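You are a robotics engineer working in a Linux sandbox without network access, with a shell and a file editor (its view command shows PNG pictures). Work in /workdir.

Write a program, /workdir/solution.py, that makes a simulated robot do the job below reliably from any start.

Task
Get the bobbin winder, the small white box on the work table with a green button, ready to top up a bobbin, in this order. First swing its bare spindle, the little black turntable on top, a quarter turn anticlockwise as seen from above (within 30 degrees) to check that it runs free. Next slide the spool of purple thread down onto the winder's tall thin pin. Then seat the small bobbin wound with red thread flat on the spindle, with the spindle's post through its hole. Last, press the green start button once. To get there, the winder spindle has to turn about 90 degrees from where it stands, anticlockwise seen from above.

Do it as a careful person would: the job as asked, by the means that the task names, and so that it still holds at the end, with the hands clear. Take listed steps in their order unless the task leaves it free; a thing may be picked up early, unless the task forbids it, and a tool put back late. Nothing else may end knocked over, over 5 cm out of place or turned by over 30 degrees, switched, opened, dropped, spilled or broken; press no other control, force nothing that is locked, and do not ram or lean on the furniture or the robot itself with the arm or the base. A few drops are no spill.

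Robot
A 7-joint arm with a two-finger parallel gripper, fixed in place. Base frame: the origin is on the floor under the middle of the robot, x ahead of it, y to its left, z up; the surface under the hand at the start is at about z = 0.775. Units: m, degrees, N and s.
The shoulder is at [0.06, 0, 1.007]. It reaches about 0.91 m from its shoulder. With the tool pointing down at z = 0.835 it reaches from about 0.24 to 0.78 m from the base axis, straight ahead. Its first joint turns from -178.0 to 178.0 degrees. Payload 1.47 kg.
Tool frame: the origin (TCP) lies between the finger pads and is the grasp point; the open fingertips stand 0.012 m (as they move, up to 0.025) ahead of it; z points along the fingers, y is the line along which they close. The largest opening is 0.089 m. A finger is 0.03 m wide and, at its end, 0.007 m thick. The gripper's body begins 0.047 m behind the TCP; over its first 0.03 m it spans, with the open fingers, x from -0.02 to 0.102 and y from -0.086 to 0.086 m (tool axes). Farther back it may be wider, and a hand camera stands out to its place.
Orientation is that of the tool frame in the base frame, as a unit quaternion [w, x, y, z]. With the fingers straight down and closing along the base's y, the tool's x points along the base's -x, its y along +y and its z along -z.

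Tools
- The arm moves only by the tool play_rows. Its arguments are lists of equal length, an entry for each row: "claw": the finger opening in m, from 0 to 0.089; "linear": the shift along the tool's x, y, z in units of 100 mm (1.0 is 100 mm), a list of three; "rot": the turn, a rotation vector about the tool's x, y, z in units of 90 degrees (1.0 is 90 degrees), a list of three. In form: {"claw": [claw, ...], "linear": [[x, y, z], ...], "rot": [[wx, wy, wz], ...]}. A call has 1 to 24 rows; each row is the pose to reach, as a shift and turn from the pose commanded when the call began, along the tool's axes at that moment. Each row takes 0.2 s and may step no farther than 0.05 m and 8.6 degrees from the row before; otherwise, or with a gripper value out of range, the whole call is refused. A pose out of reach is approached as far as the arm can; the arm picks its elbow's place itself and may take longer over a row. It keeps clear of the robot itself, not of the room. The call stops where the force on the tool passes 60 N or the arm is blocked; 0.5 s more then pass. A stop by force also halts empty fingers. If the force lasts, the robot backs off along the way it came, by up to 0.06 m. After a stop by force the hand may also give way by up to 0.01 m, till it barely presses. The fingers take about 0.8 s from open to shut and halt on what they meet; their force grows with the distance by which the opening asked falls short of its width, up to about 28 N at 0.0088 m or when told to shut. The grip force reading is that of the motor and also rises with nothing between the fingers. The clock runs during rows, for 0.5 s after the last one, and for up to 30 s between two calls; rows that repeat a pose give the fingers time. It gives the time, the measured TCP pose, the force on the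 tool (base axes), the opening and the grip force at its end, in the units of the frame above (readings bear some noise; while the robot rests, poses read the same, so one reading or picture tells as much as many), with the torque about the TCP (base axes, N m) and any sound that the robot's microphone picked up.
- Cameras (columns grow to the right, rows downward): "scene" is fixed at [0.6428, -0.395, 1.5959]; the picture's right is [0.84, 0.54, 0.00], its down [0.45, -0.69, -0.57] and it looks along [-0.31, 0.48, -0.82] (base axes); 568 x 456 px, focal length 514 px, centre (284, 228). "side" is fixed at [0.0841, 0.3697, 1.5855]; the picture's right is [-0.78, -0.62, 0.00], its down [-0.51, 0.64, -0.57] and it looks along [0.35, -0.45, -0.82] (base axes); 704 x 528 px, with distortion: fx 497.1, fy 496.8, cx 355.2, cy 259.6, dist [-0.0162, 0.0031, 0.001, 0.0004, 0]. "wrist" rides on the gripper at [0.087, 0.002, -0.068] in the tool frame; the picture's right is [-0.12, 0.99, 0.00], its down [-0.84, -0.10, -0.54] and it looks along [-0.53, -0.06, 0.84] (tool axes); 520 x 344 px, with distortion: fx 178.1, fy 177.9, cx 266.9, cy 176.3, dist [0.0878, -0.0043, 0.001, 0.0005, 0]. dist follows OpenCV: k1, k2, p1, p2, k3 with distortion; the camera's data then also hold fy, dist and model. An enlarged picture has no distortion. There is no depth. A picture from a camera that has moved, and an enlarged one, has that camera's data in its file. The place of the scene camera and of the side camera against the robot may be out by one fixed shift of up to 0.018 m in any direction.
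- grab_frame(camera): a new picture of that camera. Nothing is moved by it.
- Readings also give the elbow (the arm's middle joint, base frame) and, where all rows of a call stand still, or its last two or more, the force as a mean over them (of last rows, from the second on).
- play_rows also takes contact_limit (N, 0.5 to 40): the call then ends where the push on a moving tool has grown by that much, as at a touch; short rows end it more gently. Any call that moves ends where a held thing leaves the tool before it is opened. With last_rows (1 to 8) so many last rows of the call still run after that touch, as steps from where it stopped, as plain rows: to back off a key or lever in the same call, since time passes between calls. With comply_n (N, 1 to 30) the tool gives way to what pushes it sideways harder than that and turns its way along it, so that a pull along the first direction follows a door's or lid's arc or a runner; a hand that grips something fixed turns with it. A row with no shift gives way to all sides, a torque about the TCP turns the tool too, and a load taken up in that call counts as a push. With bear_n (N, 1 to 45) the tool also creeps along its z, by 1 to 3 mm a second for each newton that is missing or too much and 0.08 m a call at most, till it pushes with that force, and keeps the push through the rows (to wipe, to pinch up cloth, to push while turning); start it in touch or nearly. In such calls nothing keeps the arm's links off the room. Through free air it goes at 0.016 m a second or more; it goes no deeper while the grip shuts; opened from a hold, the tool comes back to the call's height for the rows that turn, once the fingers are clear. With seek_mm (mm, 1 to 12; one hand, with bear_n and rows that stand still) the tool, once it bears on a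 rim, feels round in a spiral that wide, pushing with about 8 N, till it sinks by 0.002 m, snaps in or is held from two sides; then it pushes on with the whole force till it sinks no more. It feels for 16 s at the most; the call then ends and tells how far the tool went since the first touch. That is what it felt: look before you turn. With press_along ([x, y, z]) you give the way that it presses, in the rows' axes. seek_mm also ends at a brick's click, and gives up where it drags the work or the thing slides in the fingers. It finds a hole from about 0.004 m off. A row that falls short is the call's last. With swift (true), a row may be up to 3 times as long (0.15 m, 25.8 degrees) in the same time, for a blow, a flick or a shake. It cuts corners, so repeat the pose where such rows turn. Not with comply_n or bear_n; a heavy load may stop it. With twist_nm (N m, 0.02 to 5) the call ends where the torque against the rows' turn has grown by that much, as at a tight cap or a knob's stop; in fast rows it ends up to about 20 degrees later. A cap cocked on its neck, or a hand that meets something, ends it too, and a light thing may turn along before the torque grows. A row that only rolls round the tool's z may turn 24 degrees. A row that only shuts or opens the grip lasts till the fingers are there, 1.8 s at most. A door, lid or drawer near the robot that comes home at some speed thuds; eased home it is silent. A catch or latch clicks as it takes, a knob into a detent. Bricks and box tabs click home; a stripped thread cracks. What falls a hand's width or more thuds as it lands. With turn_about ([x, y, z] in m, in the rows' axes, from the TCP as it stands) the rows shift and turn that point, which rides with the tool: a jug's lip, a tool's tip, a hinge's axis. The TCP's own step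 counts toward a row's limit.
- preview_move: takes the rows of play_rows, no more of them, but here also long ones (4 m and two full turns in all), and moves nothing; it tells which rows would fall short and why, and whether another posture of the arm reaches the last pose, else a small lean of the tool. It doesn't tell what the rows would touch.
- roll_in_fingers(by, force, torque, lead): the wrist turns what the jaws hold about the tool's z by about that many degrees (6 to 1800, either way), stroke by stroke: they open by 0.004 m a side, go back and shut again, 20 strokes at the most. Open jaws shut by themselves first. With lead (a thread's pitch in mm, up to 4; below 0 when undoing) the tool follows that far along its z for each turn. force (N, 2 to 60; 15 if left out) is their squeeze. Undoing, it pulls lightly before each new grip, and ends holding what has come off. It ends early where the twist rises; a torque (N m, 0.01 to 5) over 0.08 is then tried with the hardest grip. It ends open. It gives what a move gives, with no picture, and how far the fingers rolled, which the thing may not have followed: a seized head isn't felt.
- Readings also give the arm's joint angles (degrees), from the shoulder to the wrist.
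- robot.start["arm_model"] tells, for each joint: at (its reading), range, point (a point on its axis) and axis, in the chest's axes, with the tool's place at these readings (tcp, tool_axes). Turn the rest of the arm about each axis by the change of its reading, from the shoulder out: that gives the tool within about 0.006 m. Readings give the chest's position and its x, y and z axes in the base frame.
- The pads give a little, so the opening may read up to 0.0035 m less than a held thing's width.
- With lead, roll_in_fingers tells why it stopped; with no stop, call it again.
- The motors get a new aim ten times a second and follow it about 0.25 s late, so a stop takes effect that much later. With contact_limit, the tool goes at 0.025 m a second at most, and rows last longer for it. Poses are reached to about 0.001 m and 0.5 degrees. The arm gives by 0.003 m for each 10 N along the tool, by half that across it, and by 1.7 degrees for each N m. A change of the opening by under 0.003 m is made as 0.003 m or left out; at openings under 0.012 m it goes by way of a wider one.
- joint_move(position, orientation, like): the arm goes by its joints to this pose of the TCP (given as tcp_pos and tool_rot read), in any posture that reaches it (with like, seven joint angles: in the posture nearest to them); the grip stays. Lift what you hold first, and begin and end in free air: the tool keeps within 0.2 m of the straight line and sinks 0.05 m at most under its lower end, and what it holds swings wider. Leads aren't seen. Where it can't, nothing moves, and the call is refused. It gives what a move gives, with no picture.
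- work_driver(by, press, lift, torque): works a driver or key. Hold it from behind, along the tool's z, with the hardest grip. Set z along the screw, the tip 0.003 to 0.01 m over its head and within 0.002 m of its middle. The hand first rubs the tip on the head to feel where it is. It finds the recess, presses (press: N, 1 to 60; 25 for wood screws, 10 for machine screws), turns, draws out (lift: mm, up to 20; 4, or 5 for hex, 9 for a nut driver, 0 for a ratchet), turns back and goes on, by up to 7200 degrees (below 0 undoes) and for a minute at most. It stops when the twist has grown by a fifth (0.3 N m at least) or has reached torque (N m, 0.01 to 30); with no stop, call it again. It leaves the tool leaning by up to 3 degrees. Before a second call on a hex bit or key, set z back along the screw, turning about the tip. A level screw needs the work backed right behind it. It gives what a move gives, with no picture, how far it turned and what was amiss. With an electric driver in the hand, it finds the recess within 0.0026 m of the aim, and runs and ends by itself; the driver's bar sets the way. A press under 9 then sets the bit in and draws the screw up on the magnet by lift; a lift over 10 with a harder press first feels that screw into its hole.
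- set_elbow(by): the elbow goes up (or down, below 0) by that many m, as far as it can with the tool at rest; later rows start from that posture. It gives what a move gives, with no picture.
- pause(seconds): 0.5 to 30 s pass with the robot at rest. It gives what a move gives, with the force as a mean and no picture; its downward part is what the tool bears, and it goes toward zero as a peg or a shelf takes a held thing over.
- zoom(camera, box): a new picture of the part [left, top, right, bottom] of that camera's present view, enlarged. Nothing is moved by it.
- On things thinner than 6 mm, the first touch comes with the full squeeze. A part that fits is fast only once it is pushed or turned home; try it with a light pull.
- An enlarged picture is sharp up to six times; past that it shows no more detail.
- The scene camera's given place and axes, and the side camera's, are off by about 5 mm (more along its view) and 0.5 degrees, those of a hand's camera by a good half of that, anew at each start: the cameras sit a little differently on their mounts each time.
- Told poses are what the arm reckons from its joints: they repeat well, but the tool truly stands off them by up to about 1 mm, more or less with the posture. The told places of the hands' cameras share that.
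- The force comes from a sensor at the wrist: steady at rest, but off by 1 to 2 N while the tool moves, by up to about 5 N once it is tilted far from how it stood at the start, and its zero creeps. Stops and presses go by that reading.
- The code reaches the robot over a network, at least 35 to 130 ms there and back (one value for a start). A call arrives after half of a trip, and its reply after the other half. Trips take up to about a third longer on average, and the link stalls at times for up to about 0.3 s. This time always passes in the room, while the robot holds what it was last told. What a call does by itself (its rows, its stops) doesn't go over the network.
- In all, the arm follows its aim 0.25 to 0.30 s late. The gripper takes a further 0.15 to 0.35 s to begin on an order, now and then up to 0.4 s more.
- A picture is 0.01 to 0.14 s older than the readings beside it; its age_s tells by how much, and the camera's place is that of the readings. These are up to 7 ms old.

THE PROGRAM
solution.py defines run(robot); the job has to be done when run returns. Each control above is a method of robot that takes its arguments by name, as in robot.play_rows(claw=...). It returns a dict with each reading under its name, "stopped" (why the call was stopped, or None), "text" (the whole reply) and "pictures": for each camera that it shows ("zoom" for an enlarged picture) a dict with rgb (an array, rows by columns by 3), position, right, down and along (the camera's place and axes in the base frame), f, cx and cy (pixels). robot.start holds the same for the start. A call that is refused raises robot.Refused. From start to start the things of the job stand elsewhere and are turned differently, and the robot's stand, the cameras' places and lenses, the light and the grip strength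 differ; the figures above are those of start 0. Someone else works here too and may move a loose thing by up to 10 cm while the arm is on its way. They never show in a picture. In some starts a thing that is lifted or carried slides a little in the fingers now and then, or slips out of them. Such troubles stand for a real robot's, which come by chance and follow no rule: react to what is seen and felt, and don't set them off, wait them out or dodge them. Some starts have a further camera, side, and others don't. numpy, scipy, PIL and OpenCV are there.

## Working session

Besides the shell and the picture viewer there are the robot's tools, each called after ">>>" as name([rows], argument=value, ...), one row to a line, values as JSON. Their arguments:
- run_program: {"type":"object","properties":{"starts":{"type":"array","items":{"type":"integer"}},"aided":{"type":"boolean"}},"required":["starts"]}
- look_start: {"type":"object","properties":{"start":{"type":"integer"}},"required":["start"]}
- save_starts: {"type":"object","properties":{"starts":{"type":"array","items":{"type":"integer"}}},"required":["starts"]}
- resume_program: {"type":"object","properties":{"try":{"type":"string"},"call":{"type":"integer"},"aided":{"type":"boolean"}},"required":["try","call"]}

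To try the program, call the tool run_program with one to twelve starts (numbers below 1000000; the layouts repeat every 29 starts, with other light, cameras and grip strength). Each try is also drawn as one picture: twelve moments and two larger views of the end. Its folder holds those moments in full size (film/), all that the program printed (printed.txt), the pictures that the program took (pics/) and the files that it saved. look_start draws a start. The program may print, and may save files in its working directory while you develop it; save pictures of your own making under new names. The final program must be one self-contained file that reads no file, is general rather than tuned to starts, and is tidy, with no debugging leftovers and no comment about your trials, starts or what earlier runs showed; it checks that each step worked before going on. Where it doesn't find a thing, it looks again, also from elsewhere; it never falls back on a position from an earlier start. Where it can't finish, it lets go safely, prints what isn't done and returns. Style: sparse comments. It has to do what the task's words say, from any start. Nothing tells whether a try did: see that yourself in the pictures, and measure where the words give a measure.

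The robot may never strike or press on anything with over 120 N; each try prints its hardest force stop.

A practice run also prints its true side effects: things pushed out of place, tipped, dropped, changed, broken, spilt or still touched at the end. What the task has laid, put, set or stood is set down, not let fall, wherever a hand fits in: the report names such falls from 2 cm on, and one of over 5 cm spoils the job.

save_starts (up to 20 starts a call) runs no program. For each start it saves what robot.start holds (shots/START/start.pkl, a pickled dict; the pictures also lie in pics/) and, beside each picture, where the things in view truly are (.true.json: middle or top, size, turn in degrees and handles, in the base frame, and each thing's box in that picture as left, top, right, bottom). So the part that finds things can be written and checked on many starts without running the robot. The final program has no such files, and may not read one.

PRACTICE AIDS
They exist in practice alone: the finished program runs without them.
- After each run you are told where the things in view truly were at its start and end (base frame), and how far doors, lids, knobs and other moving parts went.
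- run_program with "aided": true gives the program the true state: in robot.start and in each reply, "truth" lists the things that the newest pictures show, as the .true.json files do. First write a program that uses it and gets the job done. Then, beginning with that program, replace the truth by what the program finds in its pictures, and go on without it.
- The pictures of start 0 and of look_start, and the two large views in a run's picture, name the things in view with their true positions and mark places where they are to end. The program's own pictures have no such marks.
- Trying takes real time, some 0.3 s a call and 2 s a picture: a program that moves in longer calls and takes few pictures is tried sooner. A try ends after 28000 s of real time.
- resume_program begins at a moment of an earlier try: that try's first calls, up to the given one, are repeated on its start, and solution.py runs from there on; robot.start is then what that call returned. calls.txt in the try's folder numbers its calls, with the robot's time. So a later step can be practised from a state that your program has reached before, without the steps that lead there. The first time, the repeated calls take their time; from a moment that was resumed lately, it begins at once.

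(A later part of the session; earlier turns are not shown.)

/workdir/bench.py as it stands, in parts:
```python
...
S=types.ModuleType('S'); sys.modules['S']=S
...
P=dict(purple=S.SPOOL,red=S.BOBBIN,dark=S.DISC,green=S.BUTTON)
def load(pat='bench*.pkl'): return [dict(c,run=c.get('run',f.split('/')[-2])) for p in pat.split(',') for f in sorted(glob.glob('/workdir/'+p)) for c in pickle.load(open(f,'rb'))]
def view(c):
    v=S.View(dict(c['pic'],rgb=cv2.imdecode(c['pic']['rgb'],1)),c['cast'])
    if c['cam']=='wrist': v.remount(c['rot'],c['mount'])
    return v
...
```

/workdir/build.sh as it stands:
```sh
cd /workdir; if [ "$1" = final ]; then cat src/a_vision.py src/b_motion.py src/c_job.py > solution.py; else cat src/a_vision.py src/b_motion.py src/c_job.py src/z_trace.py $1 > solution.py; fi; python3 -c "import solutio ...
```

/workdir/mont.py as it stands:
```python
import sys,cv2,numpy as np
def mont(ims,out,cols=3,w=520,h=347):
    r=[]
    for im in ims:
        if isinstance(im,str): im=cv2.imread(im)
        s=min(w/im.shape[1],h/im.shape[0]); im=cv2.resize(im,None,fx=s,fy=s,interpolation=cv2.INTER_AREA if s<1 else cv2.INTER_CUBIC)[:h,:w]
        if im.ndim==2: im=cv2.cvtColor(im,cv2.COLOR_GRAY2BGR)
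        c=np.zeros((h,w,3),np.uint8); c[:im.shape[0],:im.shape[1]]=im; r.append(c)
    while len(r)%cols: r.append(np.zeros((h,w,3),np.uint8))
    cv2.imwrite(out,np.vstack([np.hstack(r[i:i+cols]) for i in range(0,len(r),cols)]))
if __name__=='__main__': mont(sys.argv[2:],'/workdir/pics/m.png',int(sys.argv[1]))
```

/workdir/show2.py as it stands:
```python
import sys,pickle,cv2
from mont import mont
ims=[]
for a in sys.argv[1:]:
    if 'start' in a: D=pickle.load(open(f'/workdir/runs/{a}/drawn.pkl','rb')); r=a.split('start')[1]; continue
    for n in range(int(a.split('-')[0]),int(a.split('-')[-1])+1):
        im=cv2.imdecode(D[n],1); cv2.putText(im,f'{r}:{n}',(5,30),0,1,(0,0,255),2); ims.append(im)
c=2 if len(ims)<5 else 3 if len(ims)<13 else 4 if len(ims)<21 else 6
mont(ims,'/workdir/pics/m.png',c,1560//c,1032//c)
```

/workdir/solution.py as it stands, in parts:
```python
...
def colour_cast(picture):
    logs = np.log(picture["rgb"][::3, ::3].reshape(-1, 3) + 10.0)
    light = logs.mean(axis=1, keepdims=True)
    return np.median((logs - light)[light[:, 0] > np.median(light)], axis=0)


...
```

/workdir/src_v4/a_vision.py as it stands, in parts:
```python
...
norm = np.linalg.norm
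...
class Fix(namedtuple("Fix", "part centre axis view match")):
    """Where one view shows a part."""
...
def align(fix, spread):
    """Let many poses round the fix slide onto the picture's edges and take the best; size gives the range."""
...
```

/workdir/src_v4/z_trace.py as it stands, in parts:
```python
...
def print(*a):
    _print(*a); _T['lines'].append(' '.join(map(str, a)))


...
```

View /workdir/runs/028_start18/film.png

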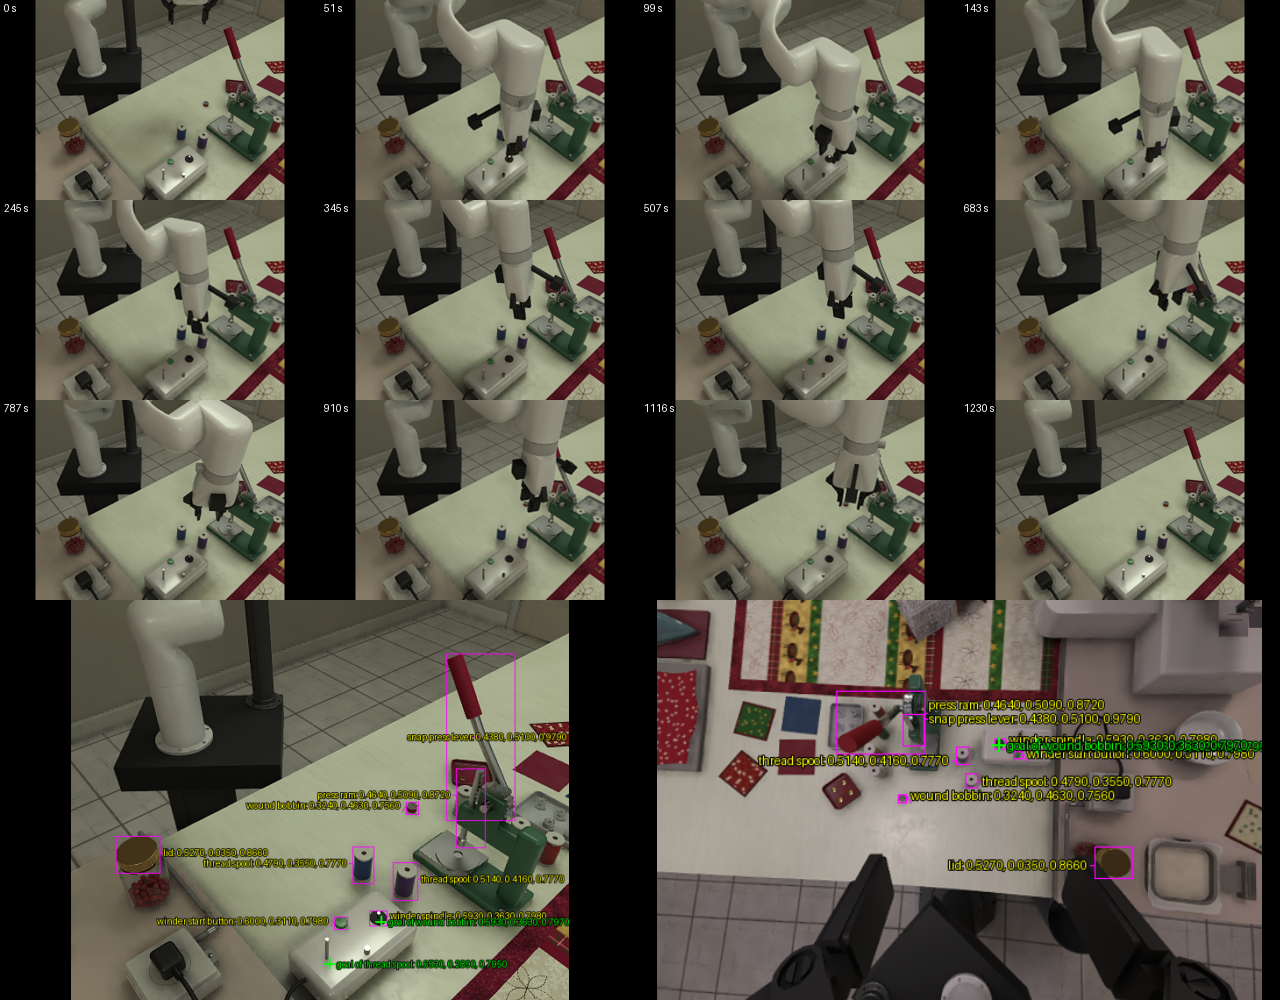

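```bash
cd /workdir && ls runs/028_start18/pics | wc -l; ls runs/028_start18/pics | grep png | sed -n 40,110p | tr '\n' ' '; bash build.sh
```

```text
482
149_wrist.png 150_zoom.png 152_wrist.png 153_zoom.png 159_zoom.png 160_zoom.png 167_zoom.png 168_zoom.png 174_zoom.png 175_zoom.png 181_zoom.png 184_scene.png 185_zoom.png 192_wrist.png 193_zoom.png 196_wrist.png 197_zoom.png 199_wrist.png 200_zoom.png 202_wrist.png 203_zoom.png 205_wrist.png 206_zoom.png 212_zoom.png 213_zoom.png 219_zoom.png 220_zoom.png 225_zoom.png 226_zoom.png 232_zoom.png 235_scene.png 236_zoom.png 242_wrist.png 243_zoom.png 245_wrist.png 246_zoom.png 248_wrist.png 249_zoom.png 251_wrist.png 252_zoom.png 255_wrist.png 256_zoom.png 263_zoom.png 264_zoom.png 269_zoom.png 270_zoom.png 281_zoom.png 284_scene.png 285_zoom.png 293_wrist.png 294_zoom.png 296_wrist.png 297_zoom.png 299_wrist.png 300_zoom.png 302_wrist.png 303_zoom.png 305_wrist.png 306_zoom.png 312_zoom.png 313_zoom.png 319_zoom.png 323_scene.png 324_zoom.png 330_wrist.png 331_zoom.png 333_wrist.png 334_zoom.png 336_wrist.png 337_zoom.png 339_wrist.png 1428 solution.py
```

>>> run_program(starts=[18,21], aided=true)

```text
start 18: the program ran to its end; ended at 576 s after 349 calls; force stops 0; side effects: none; picture: runs/029_start18/film.png
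truly, at the start (base frame, m): winder spindle middle [0.594, 0.363, 0.798], turned to -0.0 degrees (shut 0.0, open 360.0); thread spool middle [0.514, 0.416, 0.777], turned 97.0 degrees; winder spool pin top [0.653, 0.289, 0.795], turned -141.0 degrees; wound bobbin middle [0.324, 0.463, 0.756], turned -64.0 degrees; winder bobbin seat top [0.594, 0.363, 0.797], turned -141.0 degrees; winder start button middle [0.601, 0.311, 0.798], slid to -0.0 (shut 0.0, open 0.003); snap press lever middle [0.438, 0.51, 0.979], turned to -0.0 degrees (shut 0.0, open 50.0); press ram middle [0.464, 0.509, 0.872], slid to -0.0 (shut 0.0, open 0.024); thread spool middle [0.334, 0.553, 0.777], turned -112.0 degrees; thread spool middle [0.479, 0.355, 0.777], turned 77.0 degrees; thread spool middle [0.368, 0.599, 0.777], turned -150.0 degrees; snap stud middle [0.239, 0.581, 0.756], turned -102.0 degrees; snap stud middle [0.206, 0.588, 0.756], turned -102.0 degrees; stud dish middle [0.226, 0.601, 0.756], turned -102.0 degrees; snap stud middle [0.246, 0.614, 0.756], turned -102.0 degrees; thread spool middle [0.42, 0.621, 0.777], turned 43.0 degrees
truly, at the end (base frame, m): winder spindle middle [0.594, 0.363, 0.798], turned to 84.7 degrees (shut 0.0, open 360.0); thread spool middle [0.654, 0.288, 0.822], turned -108.0 degrees; winder spool pin top [0.653, 0.289, 0.795], turned -142.0 degrees; wound bobbin middle [0.594, 0.363, 0.803], turned -6.0 degrees; winder bobbin seat top [0.594, 0.363, 0.797], turned -142.0 degrees; winder start button middle [0.601, 0.311, 0.798], slid to -0.0 (shut 0.0, open 0.003); snap press lever middle [0.438, 0.51, 0.979], turned to -0.0 degrees (shut 0.0, open 50.0); lid middle [0.527, 0.035, 0.866], turned 165.0 degrees; bead jar middle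 [0.527, 0.035, 0.824], turned 165.0 degrees; press ram middle [0.464, 0.509, 0.872], slid to -0.0 (shut 0.0, open 0.024)
truly, parts that move: winder spindle turns from 0 (shut) to 360 (open) degrees: -0 at the start, -0 to 90.5 on the way, 84.7 at the end; winder start button slides from 0 (shut) to 3 (open) mm: -0 at the start, -0 to 3 on the way, -0 at the end; snap press lever turns from 0 (shut) to 50 (open) degrees: -0 at the start, -0 to -0 on the way, -0 at the end; press ram slides from 0 (shut) to 24 (open) mm: -0 at the start, -0 to -0 on the way, -0 at the end; sewing machine presser foot slides from 0 (shut) to 18 (open) mm: 0.3 at the start, 0.3 to 0.3 on the way, 0.3 at the end
Trying to slide the spool onto the pin: the purple spool is no longer where it was.
The winder is ready and started.
END calls 349 pictures 89

start 21: the program ran to its end; ended at 766 s after 438 calls; force stops 0; side effects: none; picture: runs/029_start21/film.png
truly, at the start (base frame, m): winder spindle middle [0.435, 0.506, 0.788], turned to -0.0 degrees (shut 0.0, open 360.0); thread spool middle [0.352, 0.427, 0.768], turned 163.0 degrees; winder spool pin top [0.51, 0.447, 0.786], turned -128.0 degrees; wound bobbin middle [0.015, 0.653, 0.747], turned -67.0 degrees; winder bobbin seat top [0.435, 0.506, 0.788], turned -128.0 degrees; winder start button middle [0.454, 0.457, 0.788], slid to -0.0 (shut 0.0, open 0.003); bobbin winder plug middle [0.567, 0.262, 0.806], turned 142.0 degrees; snap press lever middle [0.25, 0.614, 0.97], turned to -0.0 degrees (shut 0.0, open 50.0); thread spool middle [0.325, 0.472, 0.768], turned 90.0 degrees; bobbin winder middle [0.47, 0.478, 0.786], turned -128.0 degrees; lid middle [0.453, 0.087, 0.857], turned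 -84.0 degrees; bobbin winder cord middle [0.618, 0.38, 0.782]; press ram middle [0.276, 0.619, 0.862], slid to -0.0 (shut 0.0, open 0.024); bead jar middle [0.453, 0.087, 0.814], turned -84.0 degrees; bead dish middle [0.741, 0.323, 0.786], turned -106.0 degrees
truly, at the end (base frame, m): winder spindle middle [0.434, 0.505, 0.788], turned to 90.0 degrees (shut 0.0, open 360.0); thread spool middle [0.51, 0.449, 0.813], turned -16.0 degrees; winder spool pin top [0.509, 0.447, 0.786], turned -128.0 degrees; wound bobbin middle [0.434, 0.505, 0.794], turned -7.0 degrees; winder bobbin seat top [0.434, 0.505, 0.788], turned -128.0 degrees; winder start button middle [0.453, 0.456, 0.788], slid to -0.0 (shut 0.0, open 0.003); snap press lever middle [0.25, 0.614, 0.97], turned to -0.0 degrees (shut 0.0, open 50.0); lid middle [0.453, 0.087, 0.857], turned -84.0 degrees; press ram middle [0.276, 0.619, 0.862], slid to -0.0 (shut 0.0, open 0.024)
truly, parts that move: winder spindle turns from 0 (shut) to 360 (open) degrees: -0 at the start, -0 to 90.5 on the way, 90 at the end; winder start button slides from 0 (shut) to 3 (open) mm: -0 at the start, -0 to 3 on the way, -0 at the end; snap press lever turns from 0 (shut) to 50 (open) degrees: -0 at the start, -0 to -0 on the way, -0 at the end; press ram slides from 0 (shut) to 24 (open) mm: -0 at the start, -0 to -0 on the way, -0 at the end; sewing machine foot lever turns from 0 (shut) to 55 (open) degrees: 0.8 at the start, 0.8 to 0.8 on the way, 0.8 at the end
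Trying to slide the spool onto the pin: the purple spool is no longer where it was.
Trying to slide the spool onto the pin: the purple spool is no longer where it was.
Trying to slide the spool onto the pin: the purple spool is no longer where it was.
The winder is ready and started.
END calls 438 pictures 150
```

```bash
cd /workdir && for r in 029_start18 029_start21; do echo == $r; grep -n "locate.*purple\|pick_up\|Trying\|solve_mount" runs/$r/trace.txt | cut -c1-190 | sed 's/ \+/ /g' | head -42; done
```

```text
== 029_start18
52: 79 - solve_mount list7 list7 [593.9 363.2 797.9] = [-2.1 -0.9 1.4 4.5 -2.1 0.3] 
76: 111 - locate #28 purple [520. 430.7 777.6] 0.02 = Fix(purple [518.4 426.8 786.4] tilt 0.2 m0.78 #28 err[ 4.4 10.8 9.4]) 
82: 135 - locate #39 purple [518.4 426.8 786.4] 0.04 = None 
83: 136 - locate #40 purple [518.4 426.8 786.4] 0.12 = None 
85: 142 - locate #41 purple [518.4 426.8 786.4] 0.04 = None 
86: 143 - locate #42 purple [518.4 426.8 786.4] 0.12 = None 
88: 148 - locate #43 purple [518.4 426.8 786.4] 0.04 = Fix(purple [513.5 415.4 776.7] tilt 0.3 m0.57 #43 err[-0.5 -0.6 -0.3]) 
89: 149 - locate #44 purple [513.5 415.4 776.7] 0.008 = Fix(purple [513.9 415.8 777.8] tilt 0.0 m0.56 #44 err[-0.1 -0.2 0.8]) 
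92: 149 > pick_up Fix(purple [513.9 415.8 777.8] tilt 0.0 m0.56 #44 err[-0.1 -0.2 0.8]) 139.1 0
94: 154 - locate #45 purple [513.9 415.8 777.8] 0.008 = None 
95:Trying to slide the spool onto the pin: the purple spool is no longer where it was.
99: 158 - locate #47 purple [553.8 487.8 777.6] 0.02 = Fix(purple [547.2 490.1 782.4] tilt 0.3 m0.76 #47 err[-4.8 3.1 5.4]) 
105: 184 - locate #58 purple [547.2 490.1 782.4] 0.04 = Fix(purple [549.9 492.1 771. ] tilt -1.9 m0.73 #58 err[-2.1 5.1 -6. ]) 
106: 185 - locate #59 purple [549.9 492.1 771. ] 0.008 = Fix(purple [551.4 487.1 777.9] tilt 0.1 m0.67 #59 err[-0.6 0.1 0.9]) 
109: 185 > pick_up Fix(purple [551.4 487.1 777.9] tilt 0.1 m0.67 #59 err[-0.6 0.1 0.9]) 139.1 1
111: 190 - locate #60 purple [551.4 487.1 777.9] 0.008 = Fix(purple [551.5 487.2 778. ] tilt 0.2 m0.66 #60 err[-0.5 0.2 1. ]) 
113: 192 - locate #61 purple [551.5 487.3 778. ] 0.008 = Fix(purple [550.9 487.3 777.9] tilt 0.6 m0.46 #61 err[-1.1 0.3 0.9]) 
122: 202 - locate #63 purple [652.8 288.4 912.1] 0.008 = Fix(purple [651.5 289. 912.8] tilt 17.5 m0.52 #63 err[-0.5 0. 0.8]) 
127: 208 - locate #64 purple [652.8 288.5 871.2] 0.008 = Fix(purple [652.7 288.3 871.2] tilt 0.5 m0.44 #64 err[-0.3 1.3 1.2]) 
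148: 227 - locate #65 purple [653.9 289.4 823.7] 0.008 = Fix(purple [654.4 288.7 823.3] tilt 0.5 m0.40 #65 err[0.4 0.7 1.3]) 
151: 230 - locate #66 purple [652.8 288.8 822.6] 0.015 = Fix(purple [654.4 288.7 822.9] tilt 0.2 m0.72 #66 err[0.4 0.7 0.9]) 
166: 262 > pick_up Fix(red [323.2 463.4 756.6] tilt 0.4 m0.77 #81 err[-0.8 0.4 0.6]) -82.34 0
== 029_start21
52: 80 - solve_mount list7 list7 [435.1 506.2 788.1] = [-1.9 2.3 1.9 0.7 -2.6 -0.7] 
76: 110 - locate #27 purple [339.3 418.2 767.8] 0.02 = Fix(purple [344.9 417.1 772.7] tilt 0.4 m0.81 #27 err[-7.1 -9.9 4.7]) 
82: 134 - locate #38 purple [344.9 417.1 772.7] 0.04 = Fix(purple [352.4 426.4 766.6] tilt 0.3 m0.61 #38 err[ 0.4 -0.6 -1.4]) 
83: 135 - locate #39 purple [352.4 426.4 766.6] 0.008 = Fix(purple [351.9 426.6 767.6] tilt 0.1 m0.62 #39 err[-0.1 -0.4 -0.4]) 
86: 135 > pick_up Fix(purple [351.9 426.6 767.6] tilt 0.1 m0.62 #39 err[-0.1 -0.4 -0.4]) 152.3 0
88: 140 - locate #40 purple [351.9 426.6 767.6] 0.008 = None 
89:Trying to slide the spool onto the pin: the purple spool is no longer where it was.
93: 144 - locate #42 purple [339.3 418.2 767.8] 0.02 = Fix(purple [344.8 417.1 772.8] tilt 0.4 m0.80 #42 err[-7.2 -9.9 4.8]) 
99: 169 - locate #53 purple [344.8 417.1 772.8] 0.04 = Fix(purple [352.5 426.5 766.9] tilt 0.4 m0.59 #53 err[ 0.5 -0.5 -1.1]) 
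100: 170 - locate #54 purple [352.5 426.5 766.9] 0.008 = Fix(purple [352. 426.7 768. ] tilt 0.1 m0.62 #54 err[-0. -0.3 0. ]) 
103: 170 > pick_up Fix(purple [352. 426.7 768. ] tilt 0.1 m0.62 #54 err[-0. -0.3 0. ]) 152.3 1
105: 175 - locate #55 purple [352. 426.7 768. ] 0.008 = None 
106:Trying to slide the spool onto the pin: the purple spool is no longer where it was.
110: 179 - locate #57 purple [339.1 418.5 767.8] 0.02 = Fix(purple [345. 417.1 772.6] tilt 0.4 m0.81 #57 err[-7. -9.9 4.6]) 
116: 205 - locate #68 purple [345. 417.1 772.6] 0.04 = Fix(purple [352.1 427.1 767.5] tilt 0.2 m0.63 #68 err[ 0.1 0.1 -0.5]) 
117: 206 - locate #69 purple [352.1 427.1 767.5] 0.008 = Fix(purple [352.1 426.6 768.1] tilt 0.1 m0.69 #69 err[ 0.1 -0.4 0.1]) 
120: 206 > pick_up Fix(purple [352.1 426.6 768.1] tilt 0.1 m0.69 #69 err[ 0.1 -0.4 0.1]) 252.3 2
122: 214 - locate #70 purple [352.1 426.6 768.1] 0.008 = None 
123:Trying to slide the spool onto the pin: the purple spool is no longer where it was.
127: 218 - locate #72 purple [338.9 418.3 767.8] 0.02 = Fix(purple [344.9 417.1 772.7] tilt 0.4 m0.80 #72 err[-7.1 -9.9 4.7]) 
133: 244 - locate #83 purple [344.9 417.1 772.7] 0.04 = Fix(purple [351.6 426.4 766.9] tilt 0.3 m0.61 #83 err[-0.4 -0.6 -1.1]) 
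134: 245 - locate #84 purple [351.6 426.4 766.9] 0.008 = Fix(purple [351.8 426.7 767.7] tilt 0.1 m0.62 #84 err[-0.2 -0.3 -0.3]) 
137: 245 > pick_up Fix(purple [351.8 426.7 767.7] tilt 0.1 m0.62 #84 err[-0.2 -0.3 -0.3]) 52.31 3
139: 250 - locate #85 purple [351.8 426.7 767.7] 0.008 = Fix(purple [352. 426.9 768.3] tilt 0.2 m0.64 #85 err[-0. -0.1 0.3]) 
141: 253 - locate #86 purple [352. 426.9 768.3] 0.008 = Fix(purple [351.2 427. 768.6] tilt 0.5 m0.54 #86 err[-0.8 -0. 0.6]) 
150: 262 - locate #88 purple [521.1 440.5 882.3] 0.008 = Fix(purple [519.9 441.2 882.9] tilt 17.9 m0.66 #88 err[-0.1 0.2 0.9]) 
155: 267 - locate #89 purple [509.4 447. 861.3] 0.008 = Fix(purple [509.5 447.4 861.1] tilt 0.3 m0.60 #89 err[-0.5 0.4 0.1]) 
176: 286 - locate #90 purple [509.5 448.4 813.9] 0.008 = Fix(purple [510.9 448.1 813.5] tilt 0.2 m0.61 #90 err[ 0.9 -0.9 0.5]) 
179: 289 - locate #91 purple [509.8 446.8 812.8] 0.015 = Fix(purple [510.1 448.4 813. ] tilt 0.2 m0.72 #91 err[ 0.1 -0.6 0. ]) 
210: 357 > pick_up Fix(red [ 15.8 652.6 747.7] tilt 0.3 m0.80 #142 err[ 0.8 -0.4 0.7]) -68.94 0
```

```bash
cd /workdir && python3 show2.py 029_start18 39 41 44 45 61 029_start21 39 40 70 85; cat t22.py; grep -n "locate.*red" runs/029_start21/trace.txt | cut -c1-170 | head -30
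```

```text
import pickle,sys,numpy as np,cv2
import solution as S
from mont import mont
ims=[]
for a in sys.argv[1:]:
    if 'start' in a: C=pickle.load(open(f'runs/{a}/cases.pkl','rb')); continue
    for c in C:
        if c['n']==int(a):
            v=S.View(dict(c['pic'],rgb=cv2.imdecode(c['pic']['rgb'],1)),c['cast']); t=v.tint(c['colour'])
            im=v.rgb[:,:,::-1].copy(); im[t>0.6,1]=160; im[t>1,2]=255; im[t>1.5,0]=255; ims.append(im)
mont(ims,'pics/m.png',2,700,463)
183: 291   - locate #93 red [  3.1 923.7 746.7] 0.02 = None  (2s)
184: 292   - locate #94 red [ 905.8 -130.5  746.7] 0.02 = None  (5s)
185: 293   - locate #95 red [855.7 140.7 746.7] 0.02 = None  
186: 295   - locate #97 red [-173.5  783.5  746.7] 0.02 = None  (2s)
187: 296   - locate #98 red [778.4  60.9 746.7] 0.02 = None  
188: 297   - locate #99 red [862.5  95.8 746.7] 0.02 = None  
189: 299   - locate #101 red [583.  735.5 746.7] 0.02 = None  
190: 308   - locate #110 red [371.3 720.4 746.7] 0.02 = None  (2s)
191: 310   - locate #112 red [368.1 725.5 746.7] 0.02 = None  
192: 311   - locate #113 red [290.3 382.  746.7] 0.02 = None  
193: 313   - locate #115 red [369.8 719.1 746.7] 0.02 = None  (2s)
194: 314   - locate #116 red [549.6 689.1 746.7] 0.02 = None  
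195: 316   - locate #118 red [556.9 695.9 746.7] 0.02 = None  
196: 318   - locate #120 red [583.7 735.7 746.7] 0.02 = None  
197: 321   - locate #123 red [449.8  32.4 746.7] 0.02 = None  (5s)
198: 325   - locate #127 red [547.3  10.7 746.7] 0.02 = None  
199: 328   - locate #130 red [  1.  642.2 746.7] 0.02 = Fix(red [  5.2 643.2 756. ] tilt 1.3 m0.74 #130 err[-9.8 -9.8  9. ])  
206: 356    - locate #141 red [  5.2 643.2 756. ] 0.04 = Fix(red [ 15.7 652.7 747.6] tilt 1.2 m0.62 #141 err[ 0.7 -0.3  0.6])  
207: 357    - locate #142 red [ 15.7 652.7 747.6] 0.008 = Fix(red [ 15.8 652.6 747.7] tilt 0.3 m0.80 #142 err[ 0.8 -0.4  0.7])  
212: 365   - locate #143 red [ 15.8 652.6 747.7] 0.008 = Fix(red [ 15.3 652.6 747.7] tilt 0.2 m0.80 #143 err[ 0.3 -0.4  0.7])  
214: 368   - locate #144 red [ 15.3 652.6 747.7] 0.008 = Fix(red [ 15.4 652.5 747.7] tilt 0.2 m0.81 #144 err[ 0.4 -0.5  0.7])  
223: 380    - locate #146 red [434.9 505.5 863.7] 0.008 = Fix(red [434.6 505.6 863.3] tilt 0.3 m0.77 #146 err[ 0.6 -0.4  0.3])  
228: 387     - locate #147 red [435.1 505.3 808.5] 0.008 = Fix(red [434.9 505.5 808.4] tilt 0.4 m0.76 #147 err[-0.1 -0.5  0.4])  
251: 406    - locate #148 red [434.6 504.7 794. ] 0.008 = Fix(red [434.7 504.7 794.1] tilt 0.2 m0.74 #148 err[ 0.7 -0.3  0.1])  
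254: 409   - locate #149 red [435.2 505.5 794. ] 0.015 = Fix(red [434.4 504.8 794.5] tilt 0.9 m0.80 #149 err[ 0.4 -0.2  0.5])  
261: 415    - locate #150 red [453.8 455.9 791.1] 0.05248 [[   0.    0. 1000.]] = Fix(red [434.6 504.9 794.4] tilt 1.5 m0.68 #150 err[ 0.6 -0.1  0.4])  
```

View /workdir/pics/m.png

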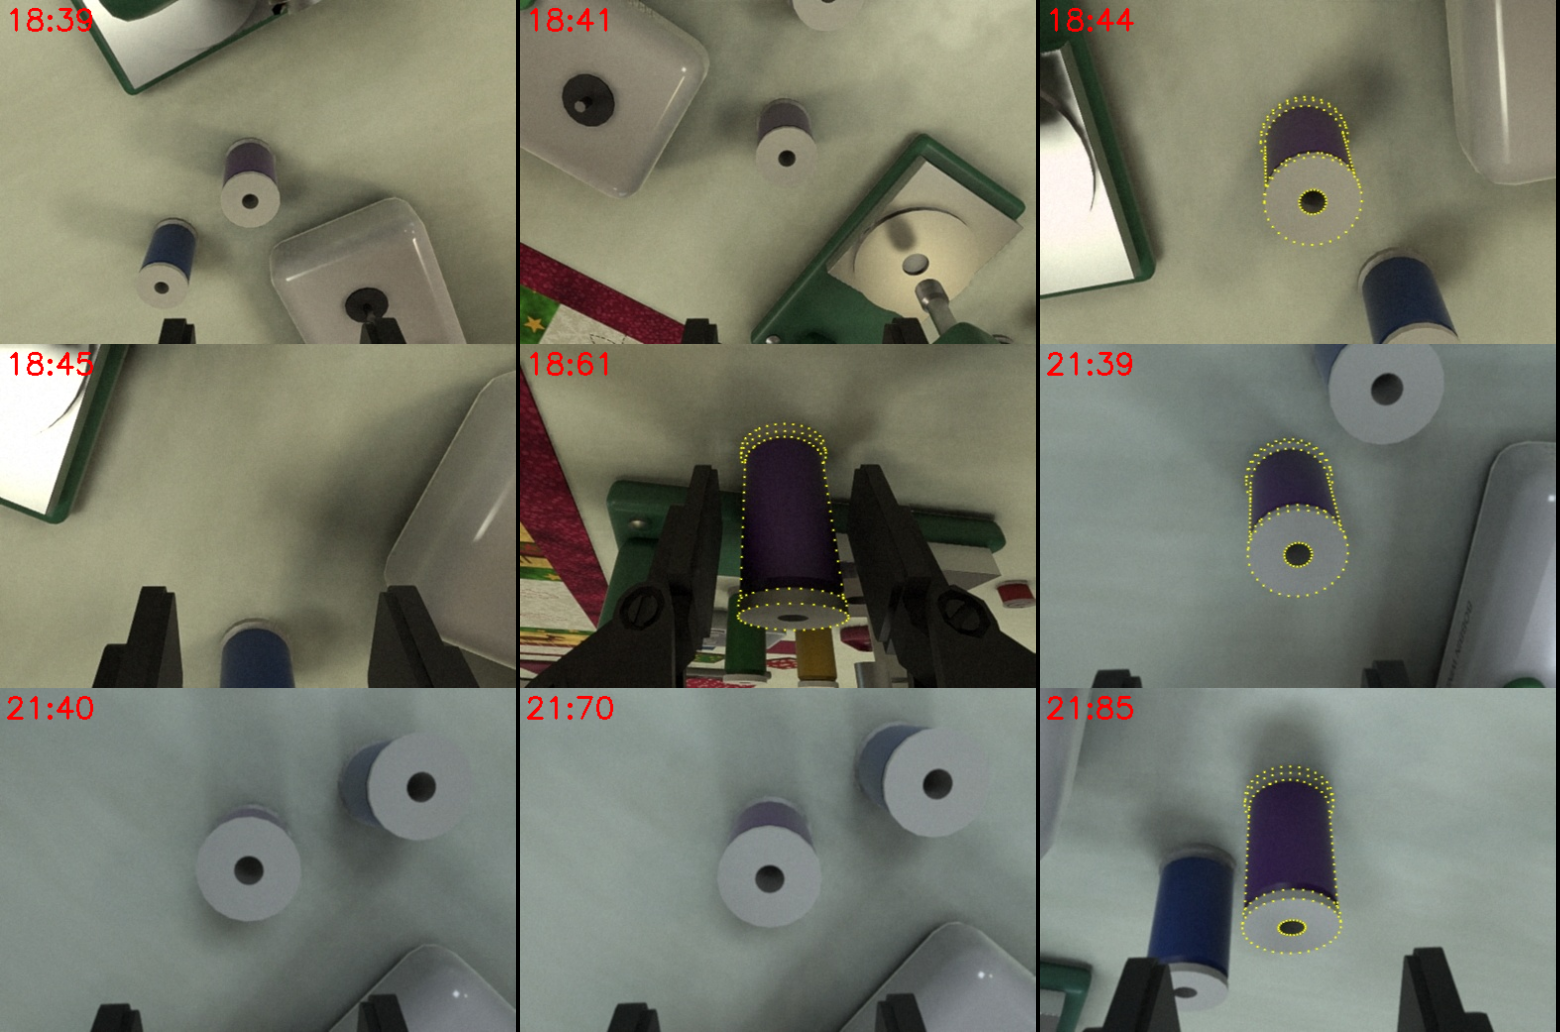

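```bash
cd /workdir && python3 - <<'E'
import cv2,glob,re
from mont import mont
fs=sorted(glob.glob('runs/028_start18/pics/*.png'))
ims=[]
for i,f in enumerate(fs):
    if 'scene' in f and int(f.split('/')[-1][:3])>170:
        im=cv2.imread(fs[i-1]); cv2.putText(im,fs[i-1].split('/')[-1],(5,30),0,1,(0,0,255),2); ims.append(im)
mont(ims[:12],'pics/m.png',4,390,258)
E
```

```text
(no output)
```

View /workdir/pics/m.png

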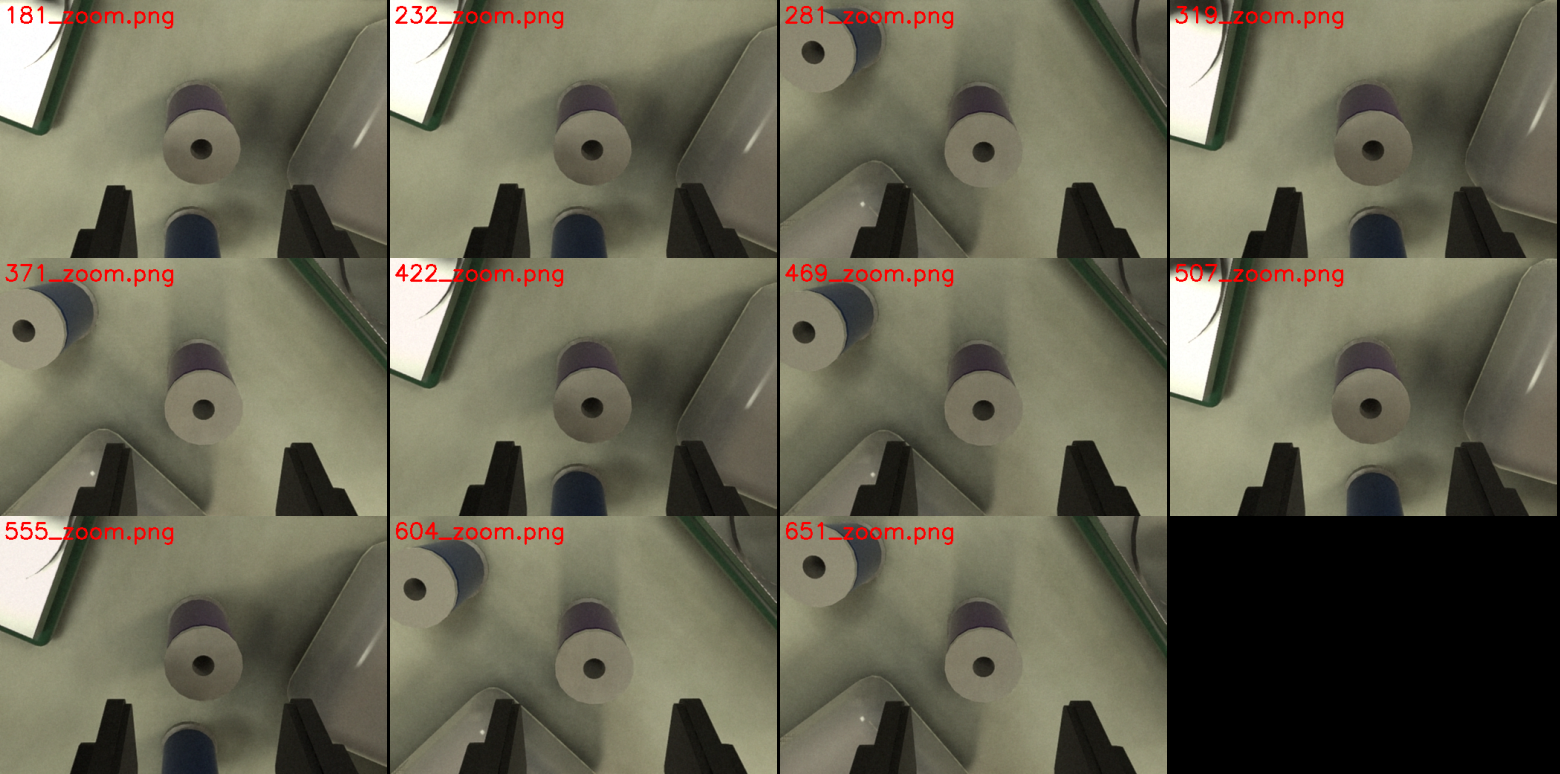

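```bash
cd /workdir && python3 - <<'E'
import cv2,glob,re,numpy as np,pickle
import solution as S
np.set_printoptions(precision=2,suppress=True)
C=pickle.load(open('runs/029_start18/cases.pkl','rb'))
print({c['cam']:c['cast'] for c in C})
for n in (181,281):
    im=cv2.imread(f'runs/028_start18/pics/{n}_zoom.png')[:,:,::-1]
    p=im[122:140,250:280].reshape(-1,3).mean(0); print(im.shape,p,np.log(p+10)-np.log(p[1]+10), S.colour_cast({'rgb':im}))
for f in sorted(glob.glob('runs/028_start18/pics/*wrist.png'))[:8]:
    print(f,S.colour_cast({'rgb':cv2.imread(f)[:,:,::-1]}))
C=pickle.load(open('runs/029_start21/cases.pkl','rb'))
print({c['cam']:c['cast'] for c in C})
for f in sorted(glob.glob('runs/028_start21/pics/*wrist.png'))[:3]:
    print(f,S.colour_cast({'rgb':cv2.imread(f)[:,:,::-1]}))
E
ls; ls runs | wc -l; ls runs/*/cases.pkl | wc -l; nproc
```

```text
{'scene': array([ 0.02,  0.07, -0.08]), 'wrist': array([ 0.08, -0.  , -0.07]), 'side': array([ 0.05,  0.06, -0.12])}
(347, 520, 3) [69.25 61.47 64.35] [0.1  0.   0.04] [ 0.07  0.06 -0.13]
(347, 520, 3) [57.18 49.96 52.66] [0.11 0.   0.04] [ 0.07  0.06 -0.13]
runs/028_start18/pics/000_wrist.png [ 0.08 -0.   -0.07]
runs/028_start18/pics/010_wrist.png [ 0.08 -0.01 -0.08]
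runs/028_start18/pics/014_wrist.png [ 0.08 -0.01 -0.08]
runs/028_start18/pics/017_wrist.png [ 0.08 -0.01 -0.08]
runs/028_start18/pics/020_wrist.png [ 0.08 -0.01 -0.08]
runs/028_start18/pics/024_wrist.png [ 0.09 -0.01 -0.08]
runs/028_start18/pics/139_wrist.png [ 0.08 -0.01 -0.08]
runs/028_start18/pics/142_wrist.png [ 0.08 -0.01 -0.08]
{'scene': array([ 0.  ,  0.02, -0.03]), 'wrist': array([-0.01,  0.02, -0.01]), 'side': array([-0.04,  0.03,  0.01])}
runs/028_start21/pics/000_wrist.png [-0.01  0.02 -0.01]
runs/028_start21/pics/010_wrist.png [-0.01  0.01 -0.02]
runs/028_start21/pics/014_wrist.png [-0.01  0.01 -0.02]
bench.py
bench0.pkl
build.sh
d1.txt
d2.txt
dbg.py
dims.py
e1.py
e2.py
e3.py
e_tmp.py
explib.py
held.py
last.pkl
mkbench.py
mont.py
one.py
pics
rep.py
runs
short.sh
shots
show.py
show2.py
solution.py
src
src_v1
src_v2
src_v3
src_v4
start0
sub.py
t0.py
t1.py
t10.py
t11.py
t12.py
t13.py
t14.py
t15.py
t16.py
t17.py
t18.py
t19.py
t2.py
t20.py
t21.py
t22.py
t3.py
t4.py
t5.py
t6.py
t7.py
t8.py
t9.py
tr.py
tv.sh
v0.py
x_bear.py
x_drop.py
x_noside.py
x_sing.py
x_unwind.py
90
68
2
```

```bash
cd /workdir && cat bench.py mkbench.py; du -sh runs; df -h . | tail -1
```

```text
import pickle,numpy as np,cv2,sys,time,glob,types,os
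os.environ['OMP_NUM_THREADS']='1'
from multiprocessing import Pool
np.set_printoptions(suppress=True,precision=1,linewidth=200)
S=types.ModuleType('S'); sys.modules['S']=S
exec(''.join(open(f'/workdir/src/{f}.py').read() for f in('a_vision','b_motion','c_job')),S.__dict__)
P=dict(purple=S.SPOOL,red=S.BOBBIN,dark=S.DISC,green=S.BUTTON)
def load(pat='bench*.pkl'): return [dict(c,run=c.get('run',f.split('/')[-2])) for p in pat.split(',') for f in sorted(glob.glob('/workdir/'+p)) for c in pickle.load(open(f,'rb'))]
def view(c):
    v=S.View(dict(c['pic'],rgb=cv2.imdecode(c['pic']['rgb'],1)),c['cast'])
    if c['cam']=='wrist': v.remount(c['rot'],c['mount'])
    return v
def do(i):
    c=C[i]; v=view(c); k=c.get('kw',{}); t=time.process_time()
    if 'kw' not in c:
        if c['up']: k=dict(axes=[S.UP])
        if c['held']: k=dict(axes=[S.UP]+[c['rot']@S.Pose(None,0.,a).rot[2] for a in range(0,180,15)],normal=S.unit(v.pos-c['near']),depth=.02)
    f=S.locate(v,P[c['colour']],c['near'],c['within'],**k)
    return (f and (f.centre,f.axis,f.match)),time.process_time()-t,v.pos
def draw(c,r):
    v=view(c); im=np.clip(v.rgb[:,:,::-1]*1.3,0,255).astype(np.uint8).copy(); p=P[c['colour']]
    if r:
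        fr=S.frame_about(r[1])
        for u in v.project(S.outline(p,(v.pos-r[0])@fr)[0]@fr.T+r[0]): cv2.circle(im,(int(u[0]*16),int(u[1]*16)),6,(0,255,255),-1,cv2.LINE_AA,4)
    at=r[0] if r else c['truth'] if c['truth'] is not None and np.linalg.norm(c['truth']-c['near'])<.06 else c['near']
    u=v.project(at).astype(int); h=int(v.scale(at)*1.6*np.hypot(p.radius,p.half))
    cr=im[max(0,u[1]-h):u[1]+h,max(0,u[0]-h):u[0]+h]
    return cv2.resize(cr if cr.size else im,(260,260),interpolation=cv2.INTER_CUBIC)
if __name__=='__main__':
    cv2.setNumThreads(1); C=load(sys.argv[2] if len(sys.argv)>2 else 'bench*.pkl'); sel=eval('lambda c:'+(sys.argv[1] if len(sys.argv)>1 else 'True'))
    C=[c for c in C if sel(c)]
    with Pool(2) as p: R=p.map(do,range(len(C)),4)
    pickle.dump((C,R),open('last.pkl','wb')); os.system('python3 rep.py')
# bench cases from old-style logs
import re,pickle,glob,numpy as np,cv2,sys
sys.path.insert(0,'/workdir')
import solution as S
cases=[]
num=lambda s: np.array([float(x) for x in s.split()])/1000
for run in ['009_start1','010_start1','011_start0','011_start2','011_start10','011_start11']:
    L=pickle.load(open(f'runs/{run}/log.pkl','rb')); V={e[1]:e for e in L if e[0]=='view'}
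    lines=open(f'runs/{run}/printed.txt').read().split('\n'); cs=[]
    for i,l in enumerate(lines):
        m=re.search(r'- locate #(\d+) (\w+) \[([^\]]*)\] ([\d.]+) (\[\[.*\]\] )?= (.*)',l)
        if not m: continue
        n,col,near,within,ax,res=m.groups(); n=int(n)
        f=re.search(r'Fix\(\w+ \[([^\]]*)\] tilt ([\d.]+) m([\d.]+) #\d+( err\[([^\]]*)\])?',res)
        old=num(f[1]) if f else None; truth=old-num(f[5]) if f and f[5] else None
        held=any('look_at_held' in x for x in lines[i+1:i+3]) and not any('- locate' in x for x in lines[i+1:i+2]) and col in('purple','red')
        _,_,cam,pic,cast,mount,pos,rot=V[n]
        cs.append(dict(run=run,n=n,colour=col,near=num(near),within=float(within),up=bool(ax),old=old,truth=truth,held=held,cam=cam,pic=pic,cast=cast,mount=mount,pos=pos,rot=rot))
    for i,c in enumerate(cs):
        if c['truth'] is None and c['colour']!='green' and not c['held']:
            c['truth']=next((d['truth'] for d in cs[i:] if d['colour']==c['colour'] and d['truth'] is not None),None); c['guess']=True
    cases+=cs
pickle.dump(cases,open('bench0.pkl','wb'))
from collections import Counter
print(Counter((c['colour'],c['cam'],c['held']) for c in cases))
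6.5G	runs
/dev/vda        252G  8.1G   74G  10% /
```

```bash
cd /workdir && cat > t23.py <<'E'
from bench import *
import bench
def edge(i):
    c=C[i]; v=view(c); p=P[c['colour']]
    f=S.Fix(p,c['near'],c['kw']['axes'][0],v,0.)
    for s in (1.0,.5,.2,0.):
        f=f and S.align(f,s)
    return f and (f.centre,f.axis,f.match)
C=[]
for f in sorted(glob.glob('runs/02[3-9]*/cases.pkl')):
    C+=[dict(c,run=f.split('/')[1]) for c in pickle.load(open(f,'rb')) if c['held'] and len(c['kw']['axes'])==2]
print(len(C))
if __name__=='__main__':
    cv2.setNumThreads(1)
    with Pool(2) as p: R=p.map(edge,range(len(C)),4)
    for col in ('purple','red'):
        ok=[(r[2],np.linalg.norm(r[0]-c['old'])*1000) for c,r in zip(C,R) if c['colour']==col and c['old'] is not None and r]
        print(col,len(ok),'match',np.percentile([o[0] for o in ok],[0,5,25,50,100]).round(2).tolist(),'diff',np.percentile([o[1] for o in ok],[50,90,99,100]))
    for c,r in zip(C,R):
        if c['old'] is None:
            print(c['run'],c['n'],c['colour'],'truth off',c['truth'] is not None and round(np.linalg.norm(c['truth']-c['near'])*1000,1),r and (round(float(r[2]),2),(r[0]-c['near'])*1000))
E
time python3 t23.py
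```

```text
138
purple 66 match [0.41, 0.46, 0.62, 0.69, 0.81] diff [0.  0.  2.1 5.3]
red 62 match [0.66, 0.72, 0.8, 0.82, 0.88] diff [0. 0. 0. 0.]
025_start91 41 purple truth off 53.1 (0.02, array([12.1, -5.6, 10.7]))
026_start72 99 red truth off 0.8 (0.55, array([-0.2, -0.4, -0.2]))
026_start88 40 purple truth off 73.5 (0.03, array([ 3.5,  2.9, 21.2]))
026_start92 110 red truth off 0.9 None
027_start101 40 purple truth off 56.4 (0.05, array([ 14.7, -11.8,   6.1]))
027_start94 110 red truth off 31.8 (0.07, array([ -0.6, -36. ,  43. ]))
029_start18 45 purple truth off 80.8 None
029_start21 40 purple truth off 0.6 (0.52, array([ 0.1, -0.1,  0.5]))
029_start21 55 purple truth off 0.3 (0.48, array([ 0.2, -0. , -0.6]))
029_start21 70 purple truth off 0.4 (0.51, array([ 0.1,  0.1, -0.3]))
real	0m23.603s
user	0m40.082s
sys	0m2.845s
```

```bash
cd /workdir && python3 - <<'E'
import cv2,glob,re,pickle
from mont import mont
fs=sorted(glob.glob('runs/028_start16/pics/*.png'))
idx=[i for i,f in enumerate(fs) if 'scene' in f]
print([fs[i][-13:] for i in idx])
ims=[]
for f in fs[idx[-1]-4:idx[-1]+1]:
    im=cv2.imread(f); cv2.putText(im,f.split('/')[-1],(5,30),0,1,(0,0,255),2); ims.append(im)
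ims.append(cv2.imdecode(pickle.load(open('runs/026_start92/drawn.pkl','rb'))[110],1))
mont(ims[:12],'pics/m.png',3,420,280)
E
```

```text
['000_scene.png', '002_scene.png', '129_scene.png', '207_scene.png', '253_scene.png']
```

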